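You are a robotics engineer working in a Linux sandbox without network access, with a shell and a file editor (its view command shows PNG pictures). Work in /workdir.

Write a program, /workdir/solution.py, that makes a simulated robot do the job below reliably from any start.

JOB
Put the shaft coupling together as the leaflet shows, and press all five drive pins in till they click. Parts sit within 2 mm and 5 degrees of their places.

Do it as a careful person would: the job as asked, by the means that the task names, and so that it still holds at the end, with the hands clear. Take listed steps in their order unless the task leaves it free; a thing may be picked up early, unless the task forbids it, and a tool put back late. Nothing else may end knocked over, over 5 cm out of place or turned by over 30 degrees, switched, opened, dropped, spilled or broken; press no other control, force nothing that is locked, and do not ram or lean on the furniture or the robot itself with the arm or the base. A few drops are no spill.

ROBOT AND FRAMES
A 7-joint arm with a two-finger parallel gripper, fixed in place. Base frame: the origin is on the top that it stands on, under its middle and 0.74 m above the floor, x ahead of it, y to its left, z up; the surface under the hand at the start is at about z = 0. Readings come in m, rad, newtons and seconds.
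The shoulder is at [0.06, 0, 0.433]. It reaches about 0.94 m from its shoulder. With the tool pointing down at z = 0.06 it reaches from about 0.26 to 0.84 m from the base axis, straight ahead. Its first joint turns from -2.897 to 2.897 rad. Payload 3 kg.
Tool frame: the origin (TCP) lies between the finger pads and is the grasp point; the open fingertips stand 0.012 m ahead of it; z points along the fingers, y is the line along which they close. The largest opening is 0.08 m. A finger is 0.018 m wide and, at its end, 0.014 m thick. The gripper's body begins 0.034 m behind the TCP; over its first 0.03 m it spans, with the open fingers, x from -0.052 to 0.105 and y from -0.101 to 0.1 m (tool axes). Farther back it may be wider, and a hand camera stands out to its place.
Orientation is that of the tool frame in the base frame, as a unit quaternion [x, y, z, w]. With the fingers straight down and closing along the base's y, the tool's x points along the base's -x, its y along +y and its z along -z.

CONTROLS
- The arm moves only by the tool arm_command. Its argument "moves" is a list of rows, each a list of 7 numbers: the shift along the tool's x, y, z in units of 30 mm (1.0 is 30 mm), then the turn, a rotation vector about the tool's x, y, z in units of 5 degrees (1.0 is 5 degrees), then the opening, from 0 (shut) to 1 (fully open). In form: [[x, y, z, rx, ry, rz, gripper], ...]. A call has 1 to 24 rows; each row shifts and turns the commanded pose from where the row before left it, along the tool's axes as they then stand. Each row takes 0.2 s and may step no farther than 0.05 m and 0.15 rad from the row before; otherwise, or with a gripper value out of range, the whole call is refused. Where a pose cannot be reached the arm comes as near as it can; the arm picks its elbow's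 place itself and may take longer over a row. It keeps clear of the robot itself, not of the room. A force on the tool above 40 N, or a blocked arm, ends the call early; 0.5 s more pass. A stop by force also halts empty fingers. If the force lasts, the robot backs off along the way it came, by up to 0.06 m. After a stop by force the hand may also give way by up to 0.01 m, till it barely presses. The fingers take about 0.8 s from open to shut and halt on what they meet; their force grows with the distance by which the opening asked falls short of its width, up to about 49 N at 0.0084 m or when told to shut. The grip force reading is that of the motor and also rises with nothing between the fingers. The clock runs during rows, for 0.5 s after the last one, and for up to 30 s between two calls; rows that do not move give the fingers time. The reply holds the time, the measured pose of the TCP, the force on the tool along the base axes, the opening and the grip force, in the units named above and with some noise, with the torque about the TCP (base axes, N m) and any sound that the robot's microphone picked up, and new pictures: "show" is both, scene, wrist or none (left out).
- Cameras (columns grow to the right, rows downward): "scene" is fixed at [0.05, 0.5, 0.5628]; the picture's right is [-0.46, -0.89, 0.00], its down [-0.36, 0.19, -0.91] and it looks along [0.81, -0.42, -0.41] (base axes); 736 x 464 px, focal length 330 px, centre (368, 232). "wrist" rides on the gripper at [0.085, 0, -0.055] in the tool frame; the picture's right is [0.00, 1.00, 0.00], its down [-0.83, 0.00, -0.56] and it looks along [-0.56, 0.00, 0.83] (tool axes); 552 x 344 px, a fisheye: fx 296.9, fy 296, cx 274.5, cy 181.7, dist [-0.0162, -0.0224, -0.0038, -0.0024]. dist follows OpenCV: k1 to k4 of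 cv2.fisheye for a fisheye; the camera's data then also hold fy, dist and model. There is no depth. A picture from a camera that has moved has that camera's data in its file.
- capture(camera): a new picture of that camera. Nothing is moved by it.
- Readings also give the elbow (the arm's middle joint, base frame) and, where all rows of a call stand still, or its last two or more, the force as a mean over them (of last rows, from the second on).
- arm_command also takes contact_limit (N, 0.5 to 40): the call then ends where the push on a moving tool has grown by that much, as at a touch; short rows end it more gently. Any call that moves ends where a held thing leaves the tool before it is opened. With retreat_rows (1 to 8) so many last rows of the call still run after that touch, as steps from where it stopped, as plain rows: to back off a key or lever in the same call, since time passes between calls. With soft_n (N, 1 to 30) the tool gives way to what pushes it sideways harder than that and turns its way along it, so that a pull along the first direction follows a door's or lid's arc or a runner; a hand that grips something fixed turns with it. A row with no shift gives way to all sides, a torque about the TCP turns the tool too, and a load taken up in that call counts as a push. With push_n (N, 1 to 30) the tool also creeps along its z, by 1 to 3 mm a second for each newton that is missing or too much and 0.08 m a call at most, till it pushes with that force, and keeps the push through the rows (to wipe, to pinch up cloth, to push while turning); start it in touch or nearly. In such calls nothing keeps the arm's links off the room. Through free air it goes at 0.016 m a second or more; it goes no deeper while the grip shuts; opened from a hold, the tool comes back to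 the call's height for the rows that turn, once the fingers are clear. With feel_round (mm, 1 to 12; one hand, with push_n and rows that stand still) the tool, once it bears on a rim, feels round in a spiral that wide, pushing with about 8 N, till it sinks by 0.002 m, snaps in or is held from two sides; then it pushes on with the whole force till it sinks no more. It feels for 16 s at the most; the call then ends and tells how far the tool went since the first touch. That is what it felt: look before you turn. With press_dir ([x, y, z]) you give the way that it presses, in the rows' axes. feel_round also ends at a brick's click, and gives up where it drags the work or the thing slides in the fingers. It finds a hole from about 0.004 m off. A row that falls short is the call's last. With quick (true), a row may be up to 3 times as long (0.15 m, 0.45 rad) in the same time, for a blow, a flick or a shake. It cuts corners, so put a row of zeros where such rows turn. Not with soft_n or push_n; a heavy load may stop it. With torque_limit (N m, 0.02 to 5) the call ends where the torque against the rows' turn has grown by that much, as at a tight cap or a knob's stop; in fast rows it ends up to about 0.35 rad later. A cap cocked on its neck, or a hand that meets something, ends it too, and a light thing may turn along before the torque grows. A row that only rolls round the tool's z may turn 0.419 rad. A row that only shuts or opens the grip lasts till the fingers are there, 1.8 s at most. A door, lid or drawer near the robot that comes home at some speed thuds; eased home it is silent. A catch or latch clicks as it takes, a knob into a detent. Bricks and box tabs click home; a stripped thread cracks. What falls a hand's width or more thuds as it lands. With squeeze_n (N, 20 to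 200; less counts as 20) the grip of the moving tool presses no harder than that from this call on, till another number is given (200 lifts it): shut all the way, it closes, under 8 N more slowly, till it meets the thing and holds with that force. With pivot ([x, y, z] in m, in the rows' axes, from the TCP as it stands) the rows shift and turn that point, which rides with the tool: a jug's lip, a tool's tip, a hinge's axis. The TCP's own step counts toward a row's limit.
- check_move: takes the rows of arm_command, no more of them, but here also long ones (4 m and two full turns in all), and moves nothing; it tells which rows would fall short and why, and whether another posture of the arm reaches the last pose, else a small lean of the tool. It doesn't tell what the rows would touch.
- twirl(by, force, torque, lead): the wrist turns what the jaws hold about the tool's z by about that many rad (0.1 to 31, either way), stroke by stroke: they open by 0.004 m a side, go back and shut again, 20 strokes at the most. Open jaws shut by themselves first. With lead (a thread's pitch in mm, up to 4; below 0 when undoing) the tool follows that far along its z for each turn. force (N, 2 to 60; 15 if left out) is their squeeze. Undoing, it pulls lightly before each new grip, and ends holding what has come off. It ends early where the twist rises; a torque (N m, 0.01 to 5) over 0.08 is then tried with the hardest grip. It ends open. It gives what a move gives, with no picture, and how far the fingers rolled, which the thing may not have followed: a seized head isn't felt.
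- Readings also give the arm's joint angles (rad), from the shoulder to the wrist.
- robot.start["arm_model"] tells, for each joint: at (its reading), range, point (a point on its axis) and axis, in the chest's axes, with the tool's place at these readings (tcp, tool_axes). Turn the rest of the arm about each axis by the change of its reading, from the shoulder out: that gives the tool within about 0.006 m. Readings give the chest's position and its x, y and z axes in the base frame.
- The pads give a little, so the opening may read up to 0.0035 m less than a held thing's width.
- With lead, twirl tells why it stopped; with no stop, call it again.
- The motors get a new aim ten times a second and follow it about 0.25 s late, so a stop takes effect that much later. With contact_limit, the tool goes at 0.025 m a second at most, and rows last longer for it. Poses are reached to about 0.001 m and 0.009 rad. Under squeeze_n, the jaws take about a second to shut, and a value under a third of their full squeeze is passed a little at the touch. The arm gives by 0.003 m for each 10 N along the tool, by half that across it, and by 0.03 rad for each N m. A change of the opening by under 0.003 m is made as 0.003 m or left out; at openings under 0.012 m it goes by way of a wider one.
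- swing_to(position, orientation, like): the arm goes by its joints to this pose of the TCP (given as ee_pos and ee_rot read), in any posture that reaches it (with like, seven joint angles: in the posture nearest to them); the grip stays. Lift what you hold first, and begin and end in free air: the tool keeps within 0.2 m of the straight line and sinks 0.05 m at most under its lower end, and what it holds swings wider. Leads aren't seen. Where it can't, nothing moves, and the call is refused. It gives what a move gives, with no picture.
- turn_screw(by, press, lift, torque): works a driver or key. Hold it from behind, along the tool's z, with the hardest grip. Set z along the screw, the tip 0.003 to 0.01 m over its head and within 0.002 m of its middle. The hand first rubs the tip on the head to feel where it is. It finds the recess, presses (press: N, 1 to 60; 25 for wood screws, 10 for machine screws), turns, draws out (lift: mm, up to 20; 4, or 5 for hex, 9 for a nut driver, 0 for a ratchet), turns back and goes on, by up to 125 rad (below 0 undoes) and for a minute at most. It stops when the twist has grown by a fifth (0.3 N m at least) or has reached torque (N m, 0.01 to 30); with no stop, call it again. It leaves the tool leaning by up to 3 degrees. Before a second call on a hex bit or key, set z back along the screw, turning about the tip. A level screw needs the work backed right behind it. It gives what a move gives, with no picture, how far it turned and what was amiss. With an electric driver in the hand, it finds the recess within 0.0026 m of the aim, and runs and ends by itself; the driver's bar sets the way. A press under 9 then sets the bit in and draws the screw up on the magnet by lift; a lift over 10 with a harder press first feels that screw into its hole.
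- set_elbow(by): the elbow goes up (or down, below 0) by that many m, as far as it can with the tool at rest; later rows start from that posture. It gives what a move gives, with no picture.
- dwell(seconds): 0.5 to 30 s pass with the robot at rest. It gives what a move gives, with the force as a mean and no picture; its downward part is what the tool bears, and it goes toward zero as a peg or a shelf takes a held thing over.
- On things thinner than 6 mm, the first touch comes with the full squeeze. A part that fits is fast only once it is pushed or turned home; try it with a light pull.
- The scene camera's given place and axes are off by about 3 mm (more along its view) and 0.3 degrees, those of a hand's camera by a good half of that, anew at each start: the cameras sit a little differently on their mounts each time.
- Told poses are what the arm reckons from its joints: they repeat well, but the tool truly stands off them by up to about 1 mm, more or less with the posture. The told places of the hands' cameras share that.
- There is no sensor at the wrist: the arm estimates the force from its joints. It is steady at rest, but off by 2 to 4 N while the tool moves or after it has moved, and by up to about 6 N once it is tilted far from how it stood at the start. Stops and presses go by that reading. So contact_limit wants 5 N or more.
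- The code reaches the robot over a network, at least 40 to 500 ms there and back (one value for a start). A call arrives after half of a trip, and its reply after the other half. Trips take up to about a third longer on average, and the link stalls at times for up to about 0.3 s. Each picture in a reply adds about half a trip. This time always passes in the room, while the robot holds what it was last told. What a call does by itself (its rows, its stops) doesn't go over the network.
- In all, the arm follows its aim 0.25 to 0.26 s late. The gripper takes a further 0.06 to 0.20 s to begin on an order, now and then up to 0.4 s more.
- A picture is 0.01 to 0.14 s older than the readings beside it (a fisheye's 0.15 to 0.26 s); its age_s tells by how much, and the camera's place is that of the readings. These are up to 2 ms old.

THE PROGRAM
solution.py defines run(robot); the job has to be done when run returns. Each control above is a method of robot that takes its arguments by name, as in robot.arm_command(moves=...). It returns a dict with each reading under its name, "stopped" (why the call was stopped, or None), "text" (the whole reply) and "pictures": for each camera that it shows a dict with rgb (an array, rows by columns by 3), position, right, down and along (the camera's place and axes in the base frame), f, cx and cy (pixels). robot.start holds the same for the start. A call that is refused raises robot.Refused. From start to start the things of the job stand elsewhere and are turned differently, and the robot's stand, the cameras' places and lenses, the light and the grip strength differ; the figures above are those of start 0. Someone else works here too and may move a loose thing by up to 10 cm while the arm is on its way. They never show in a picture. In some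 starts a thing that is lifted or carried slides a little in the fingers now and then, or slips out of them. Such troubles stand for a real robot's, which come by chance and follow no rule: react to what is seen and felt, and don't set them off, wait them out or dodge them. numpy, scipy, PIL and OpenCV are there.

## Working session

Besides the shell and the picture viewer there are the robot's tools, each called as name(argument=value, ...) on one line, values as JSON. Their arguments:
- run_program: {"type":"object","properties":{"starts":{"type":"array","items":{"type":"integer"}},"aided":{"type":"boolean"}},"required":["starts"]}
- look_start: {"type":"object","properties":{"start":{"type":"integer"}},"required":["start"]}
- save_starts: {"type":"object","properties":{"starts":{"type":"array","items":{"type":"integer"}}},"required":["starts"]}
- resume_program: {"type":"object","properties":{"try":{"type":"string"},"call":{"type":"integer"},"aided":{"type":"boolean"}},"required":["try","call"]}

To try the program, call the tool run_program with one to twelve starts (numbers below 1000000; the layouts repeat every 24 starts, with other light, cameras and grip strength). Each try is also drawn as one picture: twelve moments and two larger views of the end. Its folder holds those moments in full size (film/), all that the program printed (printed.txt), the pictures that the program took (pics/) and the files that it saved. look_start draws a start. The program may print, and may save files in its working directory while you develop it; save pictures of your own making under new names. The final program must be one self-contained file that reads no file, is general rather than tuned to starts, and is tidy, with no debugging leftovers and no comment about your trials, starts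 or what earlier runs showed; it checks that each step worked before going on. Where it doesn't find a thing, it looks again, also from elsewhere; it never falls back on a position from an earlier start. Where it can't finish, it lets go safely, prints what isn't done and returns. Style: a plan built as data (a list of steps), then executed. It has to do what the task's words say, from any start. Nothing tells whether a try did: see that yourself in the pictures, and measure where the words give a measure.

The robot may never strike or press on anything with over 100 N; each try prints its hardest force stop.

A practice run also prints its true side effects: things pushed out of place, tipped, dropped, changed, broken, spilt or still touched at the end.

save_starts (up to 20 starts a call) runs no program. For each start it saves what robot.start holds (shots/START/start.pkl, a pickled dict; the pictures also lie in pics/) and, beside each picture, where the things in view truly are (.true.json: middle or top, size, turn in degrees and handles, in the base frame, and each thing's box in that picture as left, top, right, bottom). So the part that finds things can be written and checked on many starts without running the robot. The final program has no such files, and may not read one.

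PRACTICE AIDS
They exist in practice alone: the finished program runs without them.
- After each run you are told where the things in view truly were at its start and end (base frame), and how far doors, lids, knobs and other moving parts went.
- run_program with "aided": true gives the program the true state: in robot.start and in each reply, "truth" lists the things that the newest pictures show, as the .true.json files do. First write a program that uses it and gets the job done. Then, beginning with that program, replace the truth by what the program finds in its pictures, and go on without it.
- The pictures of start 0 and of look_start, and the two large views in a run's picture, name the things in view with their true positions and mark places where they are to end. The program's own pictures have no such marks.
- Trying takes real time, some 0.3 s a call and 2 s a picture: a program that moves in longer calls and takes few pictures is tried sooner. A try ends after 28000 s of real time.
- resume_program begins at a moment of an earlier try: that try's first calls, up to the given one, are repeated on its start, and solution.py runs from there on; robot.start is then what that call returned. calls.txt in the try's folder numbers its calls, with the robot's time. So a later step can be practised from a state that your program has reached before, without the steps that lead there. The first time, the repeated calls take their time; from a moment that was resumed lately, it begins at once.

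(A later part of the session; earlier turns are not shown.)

View /workdir/pics/sc0.png

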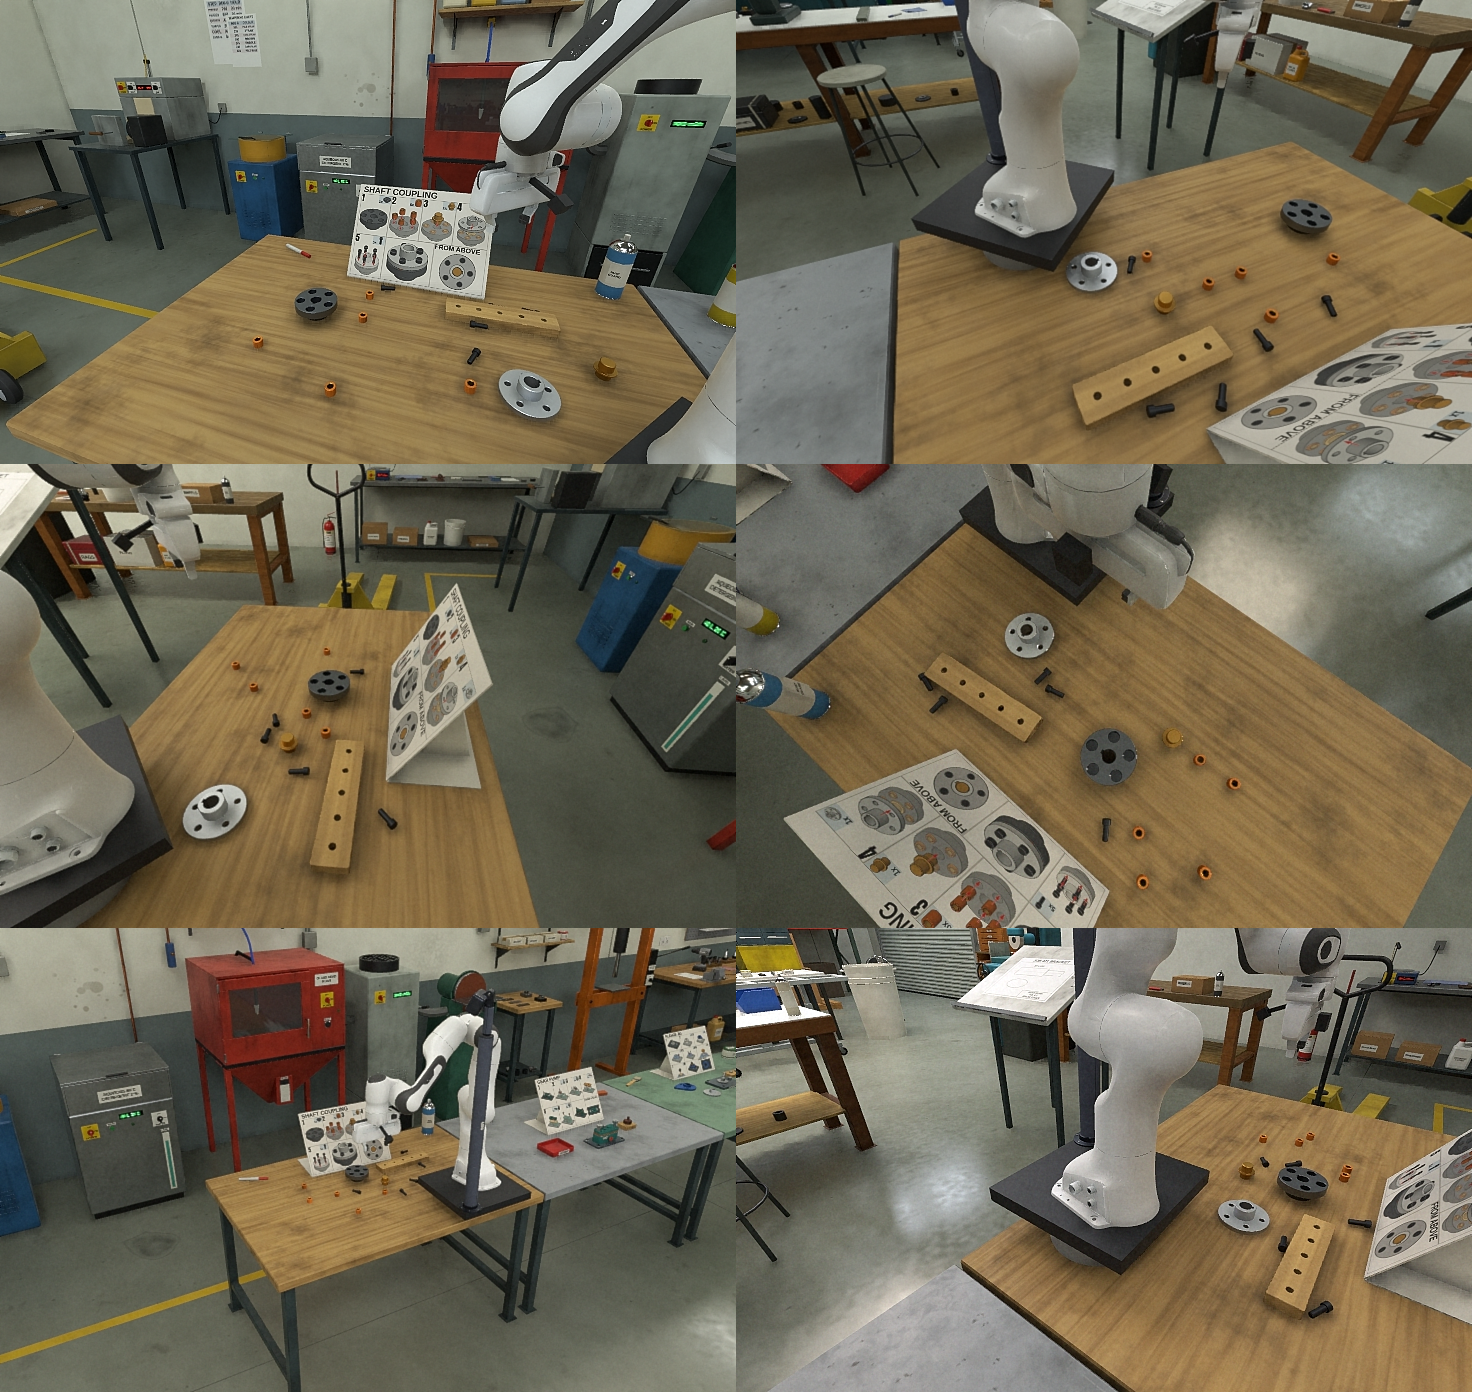

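View /workdir/pics/sc1.png

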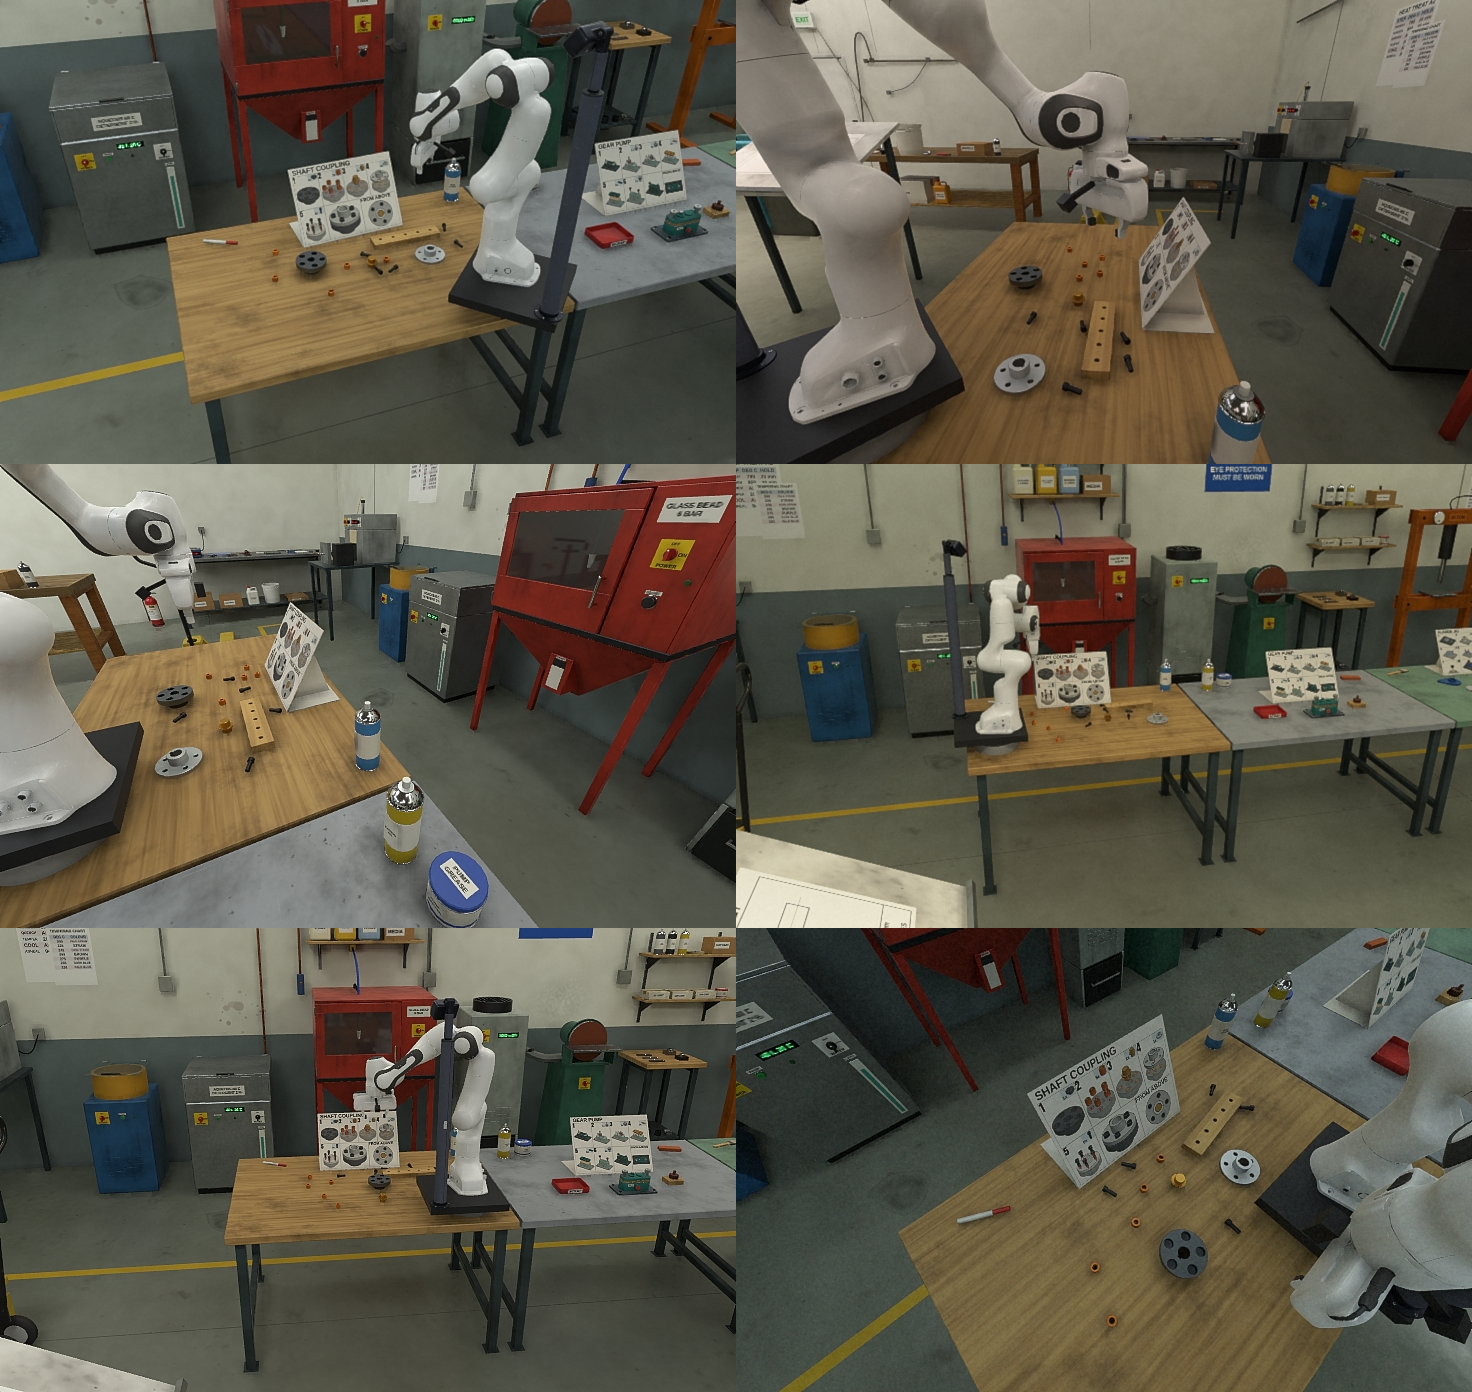

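```bash
cd /workdir; cat > /tmp/p.py <<'E'
import json, numpy as np, pickle
from PIL import Image, ImageDraw
W=Image.new('RGB',(6*300,4*330),'white'); D=ImageDraw.Draw(W)
col={'steel':'black','centr':'gold','alloy':'gray','buffe':'orange','drive':'blue','pin b':'brown','shaft':'green','rust ':'cyan'}
for s in range(24):
    d={}
    for c in ['scene','wrist']:
        for t in json.load(open(f'shots/{s}/pics/000_{c}.true.json'))['things']:
            d[(t['name'],tuple(t['centre']))]=t
    st=pickle.load(open(f'shots/{s}/start.pkl','rb'))
    ox,oy=(s%6)*300+150,(s//6)*330+250
    P=lambda x,y:(ox-y*170,oy-x*170)
    D.text((ox-140,oy-240),str(s),fill='red')
    D.ellipse([ox-.84*170+0,oy-.84*170,ox+.84*170,oy+.84*170],outline='lightgray')
    D.ellipse([ox-.26*170+0,oy-.26*170,ox+.26*170,oy+.26*170],outline='lightgray')
    e=P(*st['ee_pos'][:2]); D.text(e,'x',fill='red')
    rs=[]
    for t in d.values():
        x,y,_=t['centre']; c=col.get(t['name'][:5],'magenta')
        if t['name'][:5] in('pin b','shaft'):
            a=np.radians(t['yaw']);u=np.array([np.cos(a),np.sin(a)]);v=np.array([-u[1],u[0]])
            D.polygon([P(*(np.array([x,y])+i*u*t['size'][0]/2+j*v*t['size'][1]/2)) for i,j in[(1,1),(1,-1),(-1,-1),(-1,1)]],outline=c)
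        else:
            r=t['size'][0]/2*170;p=P(x,y);D.ellipse([p[0]-r,p[1]-r,p[0]+r,p[1]+r],fill=c)
            if c not in('cyan','magenta'): rs.append((np.hypot(x,y),t['name'][:5]))
    rs.sort()
    print(s,len(rs),[(round(a,3),b) for a,b in (rs[:2]+rs[-2:])], [ (t['centre'],round(np.hypot(*t['centre'][:2]),2)) for t in d.values() if t['name'][:5]=='steel'],st['ee_pos'],st['ee_rot'],st['chest position'], set((t['name'],t['tilt'],t['centre'][2]) for t in d.values() if t['name'][:5] in('buffe','centr','alloy','steel') and t['tilt']>0))
W.save('pics/lay.png')
E
python /tmp/p.py; cut -c1-28 /tmp/all.txt | sed 's/\[.*//' | sort | uniq -c | grep -v -- --; grep -v -- "^--" /tmp/all.txt | sed 's/^ *\([a-z ]*\)\[[^]]*\] \(\[[^]]*\]\).*/\1 \2/' | sort | uniq -c
```

```text
0 13 [(np.float64(0.312), 'alloy'), (np.float64(0.325), 'centr'), (np.float64(0.803), 'steel'), (np.float64(0.833), 'buffe')] [([0.753, 0.28, 0.023], np.float64(0.8))] [0.4587, -0.04, 0.3121] [-0.001, 1.0, 0.0, 0.0] [-0.0001, -0.0, 0.4329] set()
1 13 [(np.float64(0.2), 'alloy'), (np.float64(0.268), 'drive'), (np.float64(0.69), 'steel'), (np.float64(0.71), 'buffe')] [([0.628, 0.286, 0.023], np.float64(0.69))] [0.356, 0.4285, 0.2971] [0.0, 1.0, 0.0, 0.0] [0.0, 0.0, 0.4331] set()
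2 13 [(np.float64(0.227), 'alloy'), (np.float64(0.386), 'drive'), (np.float64(0.717), 'drive'), (np.float64(0.753), 'buffe')] [([0.587, 0.093, 0.023], np.float64(0.59))] [0.3854, 0.3325, 0.3259] [0.0, 1.0, 0.0, 0.0] [-0.0, 0.0001, 0.433] set()
3 13 [(np.float64(0.294), 'alloy'), (np.float64(0.39), 'drive'), (np.float64(0.826), 'buffe'), (np.float64(0.848), 'buffe')] [([0.349, 0.47, 0.023], np.float64(0.59))] [0.2091, 0.3371, 0.3673] [0.0, 1.0, -0.001, 0.0] [0.0002, -0.0001, 0.4329] set()
4 13 [(np.float64(0.216), 'alloy'), (np.float64(0.307), 'drive'), (np.float64(0.735), 'buffe'), (np.float64(0.774), 'buffe')] [([0.413, 0.374, 0.023], np.float64(0.56))] [0.0766, 0.4724, 0.3494] [0.0, 1.0, 0.0, 0.0] [-0.0, -0.0002, 0.433] set()
5 13 [(np.float64(0.329), 'alloy'), (np.float64(0.386), 'drive'), (np.float64(0.718), 'buffe'), (np.float64(0.783), 'buffe')] [([0.313, 0.407, 0.023], np.float64(0.51))] [0.204, 0.5042, 0.3277] [0.0, 1.0, 0.0, 0.0] [-0.0001, 0.0001, 0.4329] set()
6 13 [(np.float64(0.327), 'drive'), (np.float64(0.338), 'alloy'), (np.float64(0.818), 'buffe'), (np.float64(0.867), 'buffe')] [([0.683, 0.176, 0.023], np.float64(0.71))] [0.4052, -0.2006, 0.3198] [-0.001, 1.0, 0.0, 0.0] [-0.0002, -0.0, 0.433] set()
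7 13 [(np.float64(0.286), 'alloy'), (np.float64(0.392), 'drive'), (np.float64(0.825), 'buffe'), (np.float64(0.832), 'buffe')] [([0.468, 0.255, 0.023], np.float64(0.53))] [0.4609, -0.1679, 0.3363] [0.0, 1.0, -0.001, 0.0] [-0.0, -0.0001, 0.4328] set()
8 13 [(np.float64(0.25), 'alloy'), (np.float64(0.385), 'drive'), (np.float64(0.747), 'buffe'), (np.float64(0.803), 'buffe')] [([0.201, 0.47, 0.023], np.float64(0.51))] [0.3292, 0.3417, 0.3352] [0.0, 1.0, 0.0, 0.0] [-0.0001, -0.0001, 0.4329] set()
9 12 [(np.float64(0.298), 'buffe'), (np.float64(0.306), 'buffe'), (np.float64(0.793), 'drive'), (np.float64(0.877), 'alloy')] [([0.474, 0.267, 0.023], np.float64(0.54))] [0.2407, 0.4623, 0.3029] [0.0, 1.0, 0.0, 0.0] [-0.0001, -0.0, 0.433] set()
10 13 [(np.float64(0.255), 'alloy'), (np.float64(0.394), 'centr'), (np.float64(0.78), 'buffe'), (np.float64(0.816), 'buffe')] [([0.254, 0.378, 0.023], np.float64(0.46))] [0.2869, 0.3977, 0.3611] [0.002, 1.0, 0.001, 0.0] [0.0, 0.0002, 0.433] set()
11 13 [(np.float64(0.259), 'alloy'), (np.float64(0.305), 'drive'), (np.float64(0.678), 'buffe'), (np.float64(0.679), 'buffe')] [([0.179, 0.431, 0.023], np.float64(0.47))] [0.065, 0.3869, 0.3276] [0.0, 1.0, 0.0, 0.0] [0.0001, 0.0001, 0.4331] set()
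12 13 [(np.float64(0.301), 'alloy'), (np.float64(0.388), 'drive'), (np.float64(0.773), 'buffe'), (np.float64(0.776), 'buffe')] [([0.278, 0.483, 0.023], np.float64(0.56))] [0.4607, 0.3184, 0.3212] [-0.001, 1.0, 0.0, 0.0] [0.0001, -0.0001, 0.433] set()
13 13 [(np.float64(0.321), 'alloy'), (np.float64(0.361), 'drive'), (np.float64(0.734), 'steel'), (np.float64(0.839), 'buffe')] [([0.154, 0.718, 0.023], np.float64(0.73))] [0.3807, 0.3009, 0.2755] [0.0, 1.0, 0.0, 0.0] [-0.0001, 0.0, 0.4331] set()
14 13 [(np.float64(0.29), 'drive'), (np.float64(0.335), 'alloy'), (np.float64(0.787), 'buffe'), (np.float64(0.893), 'buffe')] [([0.39, 0.175, 0.023], np.float64(0.43))] [0.4851, -0.0036, 0.2702] [-0.001, 1.0, 0.0, 0.0] [0.0001, -0.0001, 0.433] set()
15 13 [(np.float64(0.313), 'alloy'), (np.float64(0.358), 'steel'), (np.float64(0.735), 'buffe'), (np.float64(0.796), 'buffe')] [([0.238, 0.268, 0.023], np.float64(0.36))] [0.4402, 0.0953, 0.3337] [-0.001, 1.0, 0.0, 0.0] [-0.0, 0.0001, 0.4331] set()
16 13 [(np.float64(0.289), 'alloy'), (np.float64(0.333), 'drive'), (np.float64(0.742), 'buffe'), (np.float64(0.806), 'buffe')] [([0.434, 0.06, 0.023], np.float64(0.44))] [0.4778, 0.0835, 0.2889] [-0.001, 1.0, 0.0, 0.0] [0.0001, 0.0, 0.4329] set()
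17 13 [(np.float64(0.279), 'alloy'), (np.float64(0.337), 'drive'), (np.float64(0.711), 'buffe'), (np.float64(0.829), 'buffe')] [([0.399, 0.384, 0.023], np.float64(0.55))] [0.2001, 0.5068, 0.3248] [0.0, 1.0, 0.0, 0.0] [0.0, -0.0001, 0.4331] set()
18 13 [(np.float64(0.307), 'alloy'), (np.float64(0.311), 'drive'), (np.float64(0.742), 'buffe'), (np.float64(0.813), 'buffe')] [([0.226, 0.292, 0.023], np.float64(0.37))] [0.5497, 0.0541, 0.3673] [0.0, 1.0, 0.0, 0.001] [-0.0001, -0.0001, 0.433] set()
19 12 [(np.float64(0.32), 'alloy'), (np.float64(0.419), 'centr'), (np.float64(0.777), 'steel'), (np.float64(0.827), 'drive')] [([0.725, 0.28, 0.023], np.float64(0.78))] [0.4505, -0.0407, 0.3027] [0.0, 1.0, 0.0, 0.0] [0.0, 0.0001, 0.4331] set()
20 13 [(np.float64(0.228), 'alloy'), (np.float64(0.368), 'centr'), (np.float64(0.819), 'buffe'), (np.float64(0.829), 'buffe')] [([0.276, 0.472, 0.023], np.float64(0.55))] [-0.0329, 0.5525, 0.2776] [0.0, 1.0, 0.0, 0.0] [-0.0, -0.0001, 0.4331] set()
21 13 [(np.float64(0.294), 'alloy'), (np.float64(0.354), 'drive'), (np.float64(0.743), 'buffe'), (np.float64(0.756), 'buffe')] [([0.595, 0.093, 0.023], np.float64(0.6))] [0.5204, -0.0665, 0.3633] [-0.001, 1.0, 0.0, 0.0] [-0.0001, 0.0001, 0.433] set()
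22 13 [(np.float64(0.244), 'alloy'), (np.float64(0.342), 'drive'), (np.float64(0.779), 'buffe'), (np.float64(0.832), 'buffe')] [([0.527, 0.043, 0.023], np.float64(0.53))] [0.4471, -0.0619, 0.3139] [-0.001, 1.0, 0.0, 0.0] [-0.0, -0.0, 0.4329] set()
23 13 [(np.float64(0.254), 'alloy'), (np.float64(0.336), 'drive'), (np.float64(0.681), 'buffe'), (np.float64(0.764), 'buffe')] [([0.17, 0.333, 0.023], np.float64(0.37))] [0.1526, 0.4203, 0.312] [0.0, 1.0, 0.0, 0.0] [0.0002, -0.0001, 0.433] set()
     24    alloy coupling half 
    119    buffer bush 
     24    centring plug 
    119    drive pin 
      1    paint marker 
     15    pin block 
      3    rust guard aerosol can 
     15    shaft coupling leaflet 
     24    steel coupling half 
     24 alloy coupling half  [0.112, 0.112, 0.038]
    119 buffer bush  [0.022, 0.022, 0.02]
     24 centring plug  [0.042, 0.042, 0.04]
    119 drive pin  [0.018, 0.018, 0.043]
      1 paint marker  [0.135, 0.014, 0.014]
     15 pin block  [0.272, 0.064, 0.026]
      3 rust guard aerosol can  [0.062, 0.062, 0.19]
     15 shaft coupling leaflet  [0.42, 0.193, 0.265]
     24 steel coupling half  [0.112, 0.112, 0.046]
```

View /workdir/pics/lay.png

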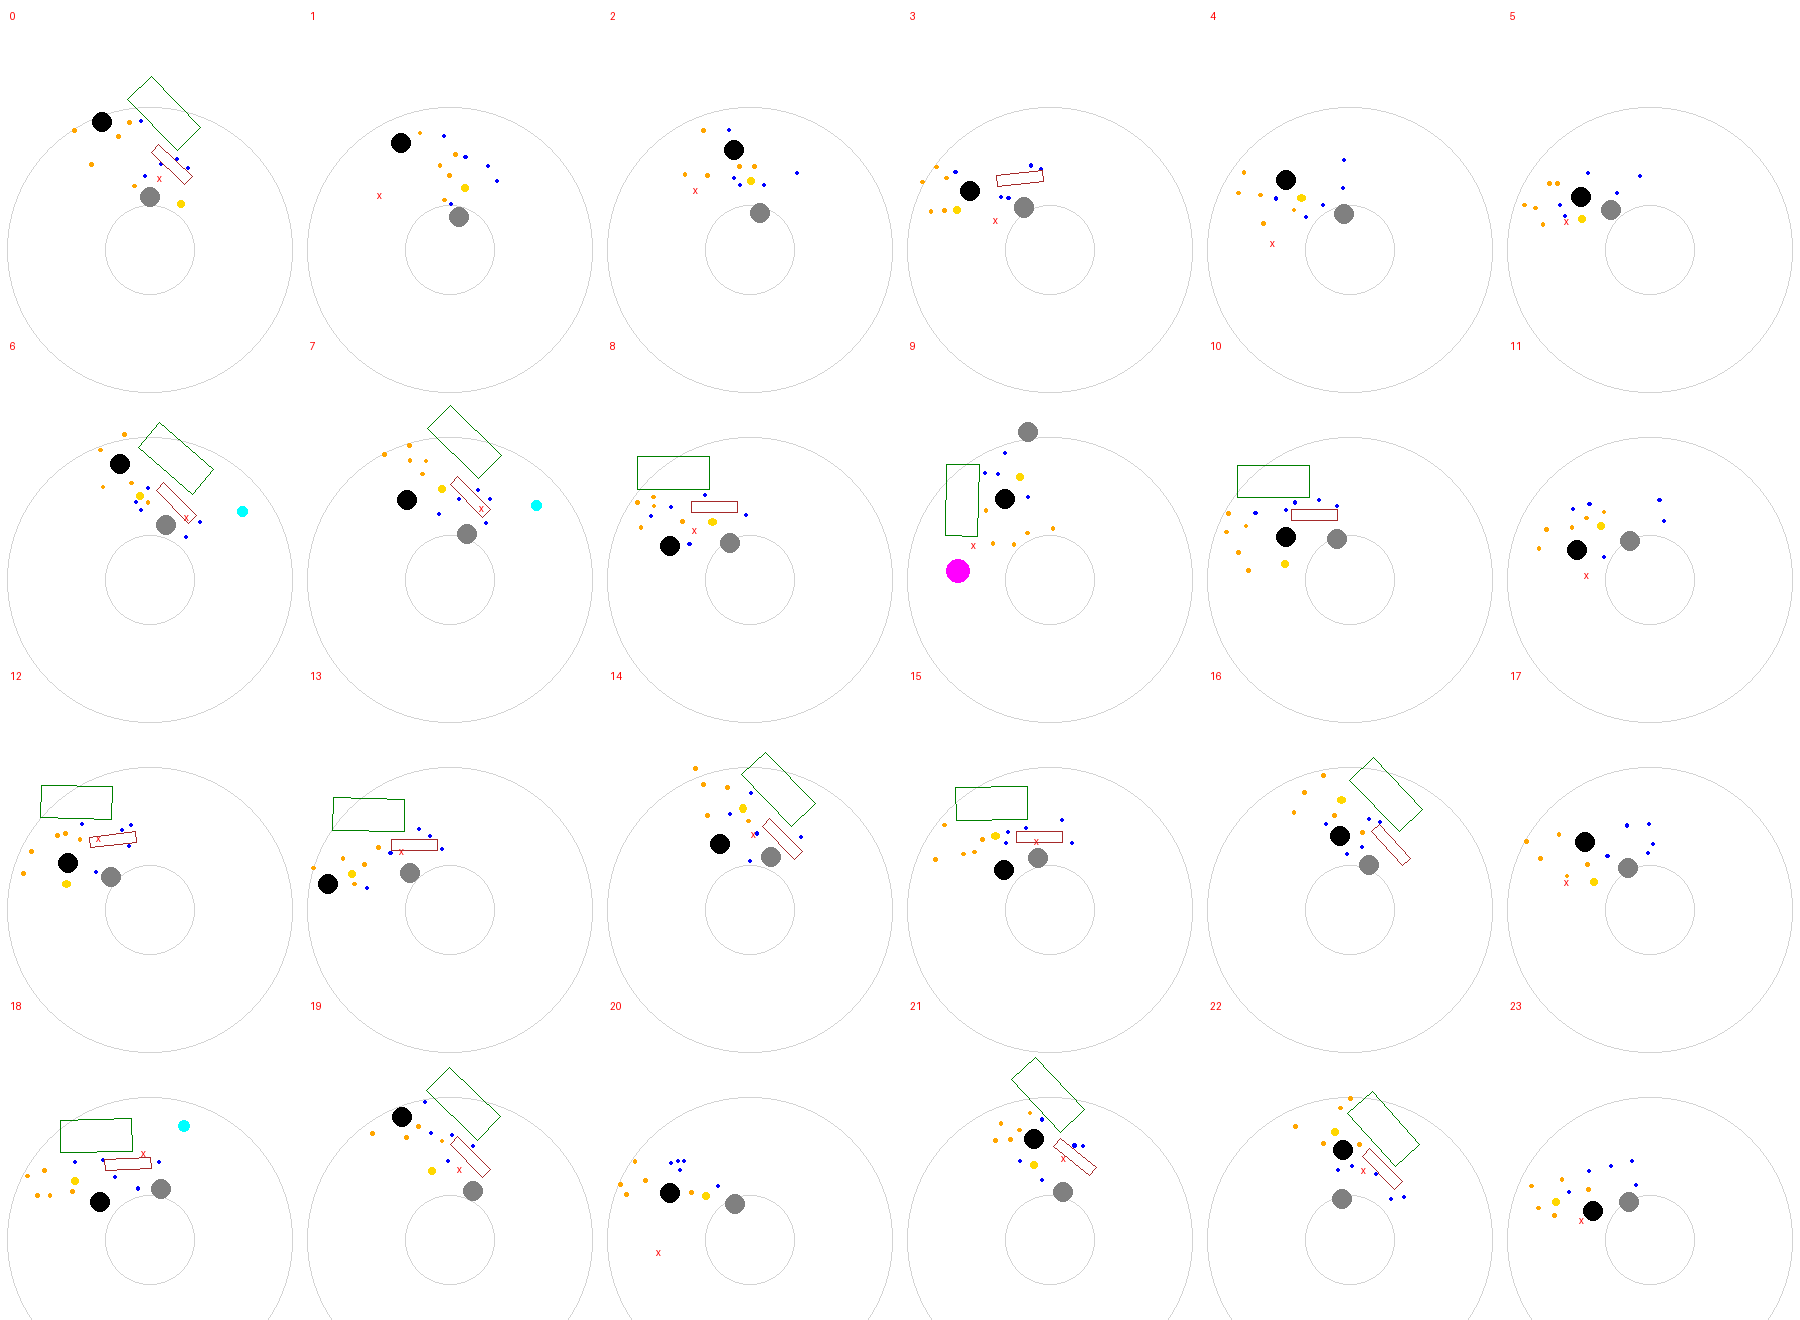

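View /workdir/pics/sc2.png

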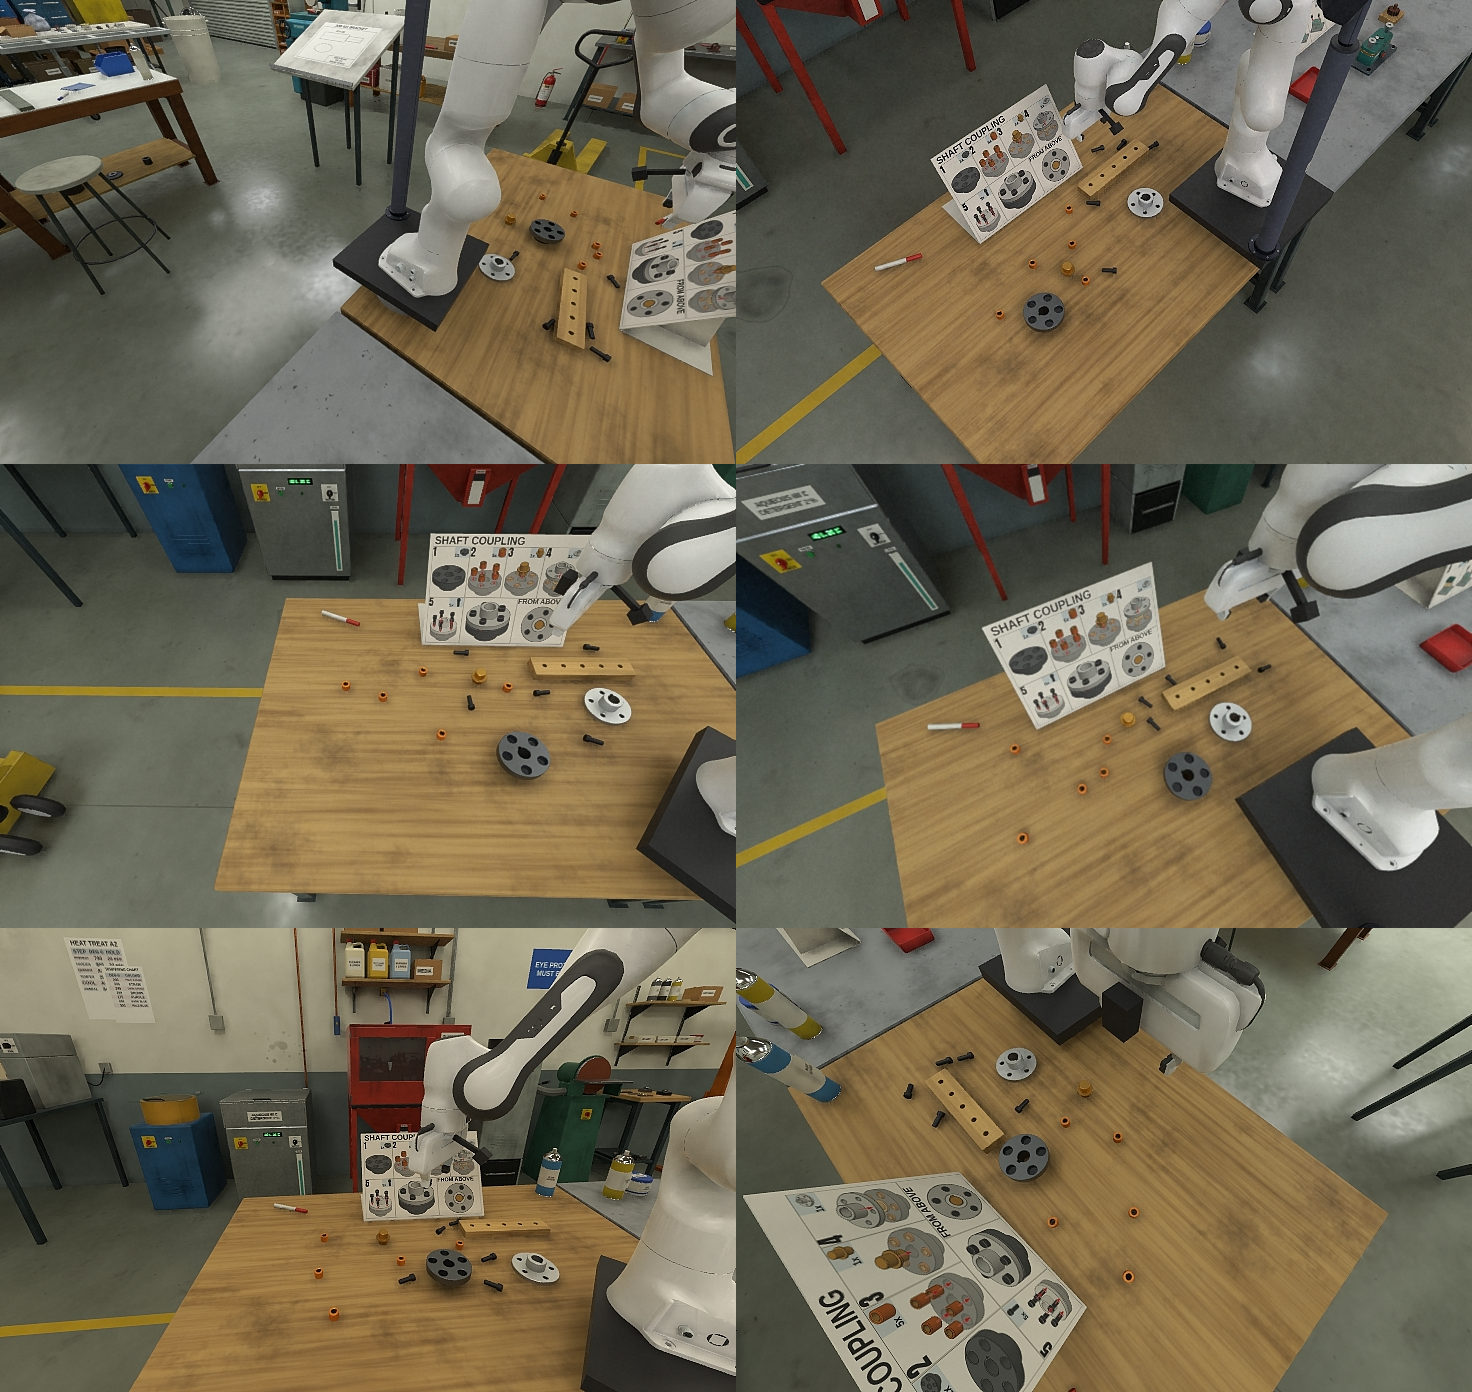

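View /workdir/pics/sc3.png

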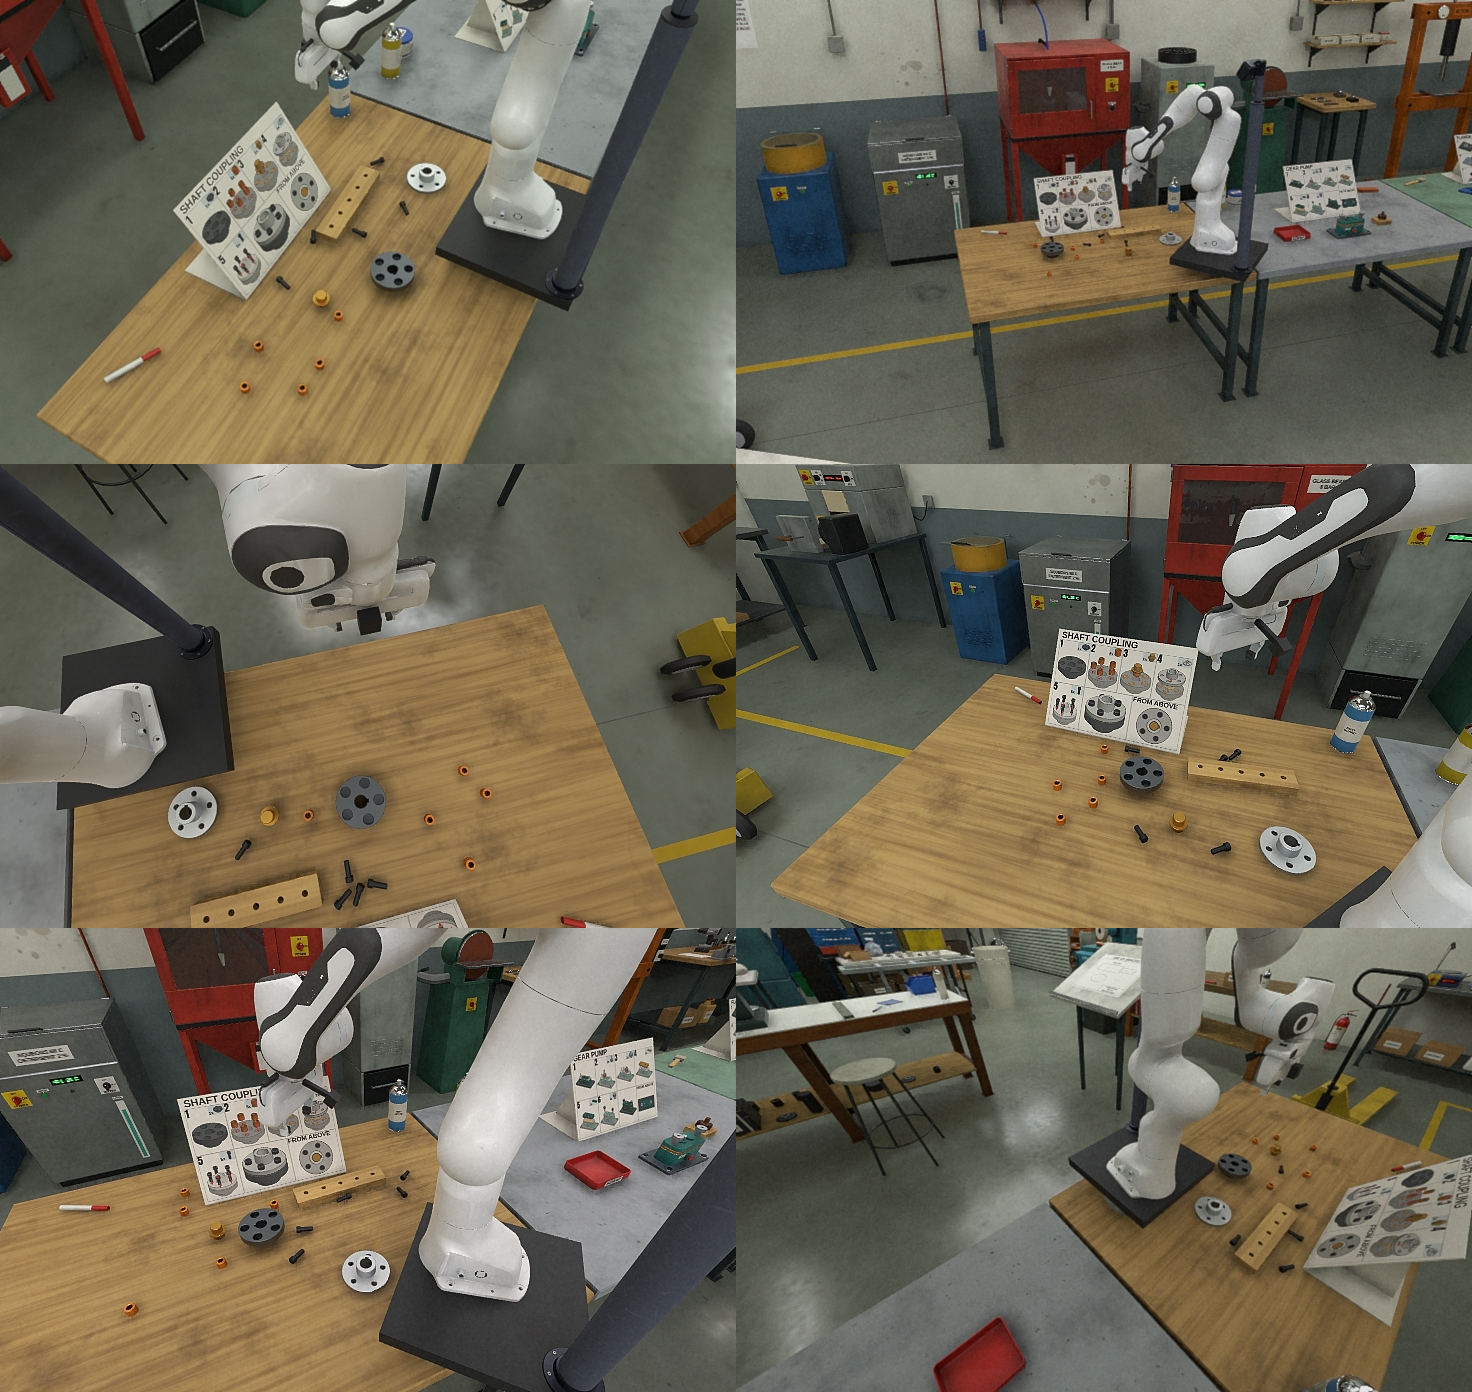

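```bash
mkdir -p /workdir/dev; cd /workdir; cat > dev/base.py <<'E'
import numpy as np, cv2, pickle
from scipy.spatial.transform import Rotation as Rot
np.set_printoptions(precision=4, suppress=True, linewidth=160)
def down(yaw, tilt=0.0):
    """tool x (camera side) points along azimuth yaw; tilt about tool y"""
    x=np.array([np.cos(yaw),np.sin(yaw),0]); z=np.array([0,0,-1.]); y=np.cross(z,x)
    return np.column_stack([x,y,z])@Rot.from_rotvec([0,tilt,0]).as_matrix()
class Arm:
    def __init__(s,robot):
        s.r=robot; s.last=robot.start; s.g=min(1,robot.start['opening']/0.08); s.log=[]
    @property
    def p(s): return np.array(s.last['ee_pos'])
    @property
    def R(s): return Rot.from_quat(s.last['ee_rot']).as_matrix()
    def rows(s,p,R,step=0.04,ang=0.13,p0=None,R0=None):
        p0=s.p if p0 is None else p0; R0=s.R if R0 is None else R0
        rv=Rot.from_matrix(R0.T@R).as_rotvec(); d=np.array(p)-p0
        n=max(1,int(np.ceil(max(np.linalg.norm(d)/step,np.linalg.norm(rv)/ang))))
        out=[];Rc=R0
        for i in range(n):
            out.append([*map(float,Rc.T@d/n/0.03),*map(float,np.degrees(rv/n)/5),float(s.g)])
            Rc=Rc@Rot.from_rotvec(rv/n).as_matrix()
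        return out
    def cmd(s,rows,**k):
        for i in range(0,len(rows),24):
            s.last=s.r.arm_command(moves=rows[i:i+24],**k)
            if s.last['stopped']: print('STOP',s.last['stopped']); break
        return s.last
    def go(s,p,R=None,step=0.04,**k):
        R=s.R if R is None else R
        s.cmd(s.rows(p,R,step),**k)
        print('go',np.array(p),'err',(s.p-p)*1000,np.degrees(Rot.from_matrix(s.R@R.T).as_rotvec()),'F',s.last['ft_force'],'q',s.last['joint angles'])
    def grip(s,g,**k):
        s.g=g; s.cmd([[0,0,0,0,0,0,g]],**k)
    def snap(s,name,cam='wrist'):
        r=s.r.capture(camera=cam); p=r['pictures'][cam]
        s.log.append((name,{k:v for k,v in r.items()}))
        return p
    def save(s): pickle.dump(s.log,open('log.pkl','wb'))
E
cat dev/base.py > solution.py; cat >> solution.py <<'E'
def run(robot):
    a=Arm(robot); T={}
    for t in robot.start['truth']: T.setdefault(t['name'],[]).append(t)
    print(robot.start['truth'][:2])
    def look(name,c,d,yaw,tilt):
        R=down(yaw,tilt); al=R@np.array([-.5622,0,.827]); cam=np.array(c)-al*d
        p=cam-R@np.array([.085,0,-.055])
        a.go([p[0],p[1],max(p[2],0.22)],R); a.go(p,R); a.snap(name); 
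        print(a.last['text'])
        a.go([p[0],p[1],max(p[2],0.22)],R)
    st=np.array(T['steel coupling half'][0]['centre']); al=np.array(T['alloy coupling half'][0]['centre']); pl=np.array(T['centring plug'][0]['centre'])
    look('steel',st,0.16,np.pi,0)
    look('steel2',st,0.16,np.pi,0.5)
    look('alloy',al+[0,0,0],0.16,np.pi-0.1,0.5)
    look('plug',pl,0.13,np.pi,0)
    look('plug2',pl,0.13,np.pi,-0.3)
    for t in T['drive pin'][:2]: look('pin',t['centre'],0.12,np.pi,0)
    for t in T['buffer bush'][:2]: look('bush',t['centre'],0.12,np.pi,0)
    lf=T['shaft coupling leaflet'][0]; y=np.radians(lf['yaw']); u=np.array([np.cos(y),np.sin(y),0]); n=np.array([np.sin(y),-np.cos(y),0])
    print(n)
    for s in(-.13,0,.13):
      for z in (0.2,0.08):
        c=np.array(lf['centre'])+u*s; c[2]=z; c=c+n*(0.085-z*0.45)
        look('leaf',c,0.19,np.arctan2(n[1],n[0]),-0.35)
    a.snap('s','scene')
    a.save()
E
```

```text
(no output)
```

run_program(starts=[21], aided=true)

```text
start 21: the program ran to its end; ended at 83 s after 61 calls; force stops 0; side effects: none; picture: runs/003_start21/film.png
truly, at the start (base frame, m): steel coupling half middle [0.595, 0.093, 0.023], turned -55.0 degrees; centring plug middle [0.442, 0.093, 0.02], turned 46.0 degrees; alloy coupling half middle [0.283, -0.078, 0.019], turned -153.0 degrees; buffer bush middle [0.584, 0.322, 0.01], turned -173.0 degrees; buffer bush middle [0.647, 0.18, 0.01], turned 64.0 degrees; buffer bush middle [0.747, 0.118, 0.01], turned 101.0 degrees; buffer bush middle [0.685, 0.289, 0.01], turned 149.0 degrees; buffer bush middle [0.593, 0.233, 0.01], turned -74.0 degrees; drive pin middle [0.709, 0.048, 0.008], turned -131.0 degrees; drive pin middle [0.555, -0.194, 0.008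], turned 102.0 degrees; drive pin middle [0.556, -0.144, 0.008], turned 37.0 degrees; drive pin middle [0.466, 0.179, 0.008], turned -77.0 degrees; drive pin middle [0.351, 0.048, 0.008], turned 78.0 degrees; pin block middle [0.487, -0.146, 0.013], turned -129.0 degrees; shaft coupling leaflet middle [0.854, 0.011, 0.133], turned -137.0 degrees
truly, at the end (base frame, m): steel coupling half middle [0.595, 0.093, 0.023], turned -55.0 degrees; centring plug middle [0.442, 0.093, 0.02], turned 46.0 degrees; alloy coupling half middle [0.283, -0.078, 0.019], turned -153.0 degrees; buffer bush middle [0.584, 0.322, 0.01], turned -173.0 degrees; buffer bush middle [0.647, 0.18, 0.01], turned 64.0 degrees; buffer bush middle [0.747, 0.118, 0.01], turned 101.0 degrees; buffer bush middle [0.685, 0.289, 0.01], turned 149.0 degrees; buffer bush middle [0.593, 0.233, 0.01], turned -74.0 degrees; drive pin middle [0.709, 0.048, 0.008], turned -131.0 degrees; drive pin middle [0.555, -0.194, 0.008], turned 102.0 degrees; drive pin middle [0.556, -0.144, 0.008], turned 37.0 degrees; drive pin middle [0.466, 0.179, 0.008], turned -77.0 degrees; drive pin middle [0.351, 0.048, 0.008], turned 78.0 degrees; shaft coupling leaflet middle [0.861, 0.004, 0.133], turned -135.0 degrees; pin block middle [0.487, -0.146, 0.013], turned -129.0 degrees
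32] [ 0.1968 -0.2507  0.0173] F [-0.5, 0.5, -1.2] q [0.01, 0.836, 0.169, 1.564, -0.705, 0.648, 1.482]
time: 72.2
ee_pos: [0.7831, 0.0875, 0.1695]
ee_rot: [0.393, 0.903, -0.067, 0.161]
ft_force: [-0.5, 0.5, -1.2]
ft_torque: [-0.05, -0.02, 0.06]
opening: 0.08
gripper_force: 0.0
joint angles: [0.01, 0.836, 0.169, 1.564, -0.705, 0.648, 1.482]
elbow: [0.3489, 0.0169, 0.5841]
joints allow a turn about the tool's z of: [1.396, -5.236]
chest position: [-0.0001, 0.0001, 0.433]
chest axes: [[1.0, 0.0, 0.0], [0.0, 1.0, 0.0], [0.0, 0.0, 1.0]]
go [0.7827 0.0874 0.22  ] err [-0.8207 -0.4377 -0.8   ] [-0.1059  0.5178  0.0345] F [0.7, 0.6, -1.3] q [-0.005, 0.744, 0.197, 1.588, -0.656, 0.723, 1.426]
go [ 0.7245 -0.0407  0.2885] err [-0.1726  0.8152  0.3432] [-0.1666 -0.2376 -0.0747] F [-1.0, 0.3, -1.5] q [-0.241, 0.438, 0.222, 1.925, -0.611, 0.613, 1.244]
go [ 0.7245 -0.0407  0.2885] err [ 0.3274 -0.3848  0.4432] [ 0.0214  0.1948 -0.0615] F [-1.1, 0.3, -1.2] q [-0.246, 0.442, 0.225, 1.92, -0.6, 0.62, 1.232]
time: 76.7
ee_pos: [0.7248, -0.0411, 0.2889]
ee_rot: [0.393, 0.903, -0.07, 0.158]
ft_force: [-1.1, 0.3, -1.2]
ft_torque: [-0.09, -0.1, 0.05]
opening: 0.08
gripper_force: 0.1
joint angles: [-0.246, 0.442, 0.225, 1.92, -0.6, 0.62, 1.232]
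elbow: [0.266, -0.0328, 0.684]
joints allow a turn about the tool's z of: [1.745, -5.061]
chest position: [-0.0001, 0.0001, 0.433]
chest axes: [[1.0, 0.0, 0.0], [0.0, 1.0, 0.0], [0.0, 0.0, 1.0]]
go [ 0.7245 -0.0407  0.2885] err [ 0.0274  0.3152 -0.2568] [-0.1666 -0.2376 -0.0747] F [-1.1, 0.0, -0.6] q [-0.239, 0.44, 0.22, 1.925, -0.611, 0.611, 1.244]
go [ 0.6876 -0.0012  0.22  ] err [-0.3447  0.1221  0.    ] [-0.0236  0.0912 -0.0535] F [-0.3, 0.8, -0.1] q [-0.141, 0.482, 0.152, 2.046, -0.742, 0.483, 1.449]
go [ 0.6876 -0.0012  0.1685] err [0.1553 0.7221 0.2432] [ 0.0799  0.0463 -0.0352] F [-0.1, 0.6, -0.2] q [-0.093, 0.595, 0.089, 2.009, -0.813, 0.41, 1.529]
time: 80.9
ee_pos: [0.6878, -0.0005, 0.1687]
ee_rot: [0.393, 0.903, -0.069, 0.159]
ft_force: [-0.1, 0.6, -0.2]
ft_torque: [-0.1, 0.04, -0.01]
opening: 0.08
gripper_force: 0.1
joint angles: [-0.093, 0.595, 0.089, 2.009, -0.813, 0.41, 1.529]
elbow: [0.305, -0.0151, 0.649]
joints allow a turn about the tool's z of: [1.745, -5.411]
chest position: [-0.0001, 0.0001, 0.433]
chest axes: [[1.0, 0.0, 0.0], [0.0, 1.0, 0.0], [0.0, 0.0, 1.0]]
go [ 0.6876 -0.0012  0.22  ] err [ 0.2553 -1.0779  0.1   ] [ 0.1249  0.1498 -0.0432] F [1.1, 1.4, -0.3] q [-0.161, 0.485, 0.171, 2.042, -0.749, 0.49, 1.449]
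```

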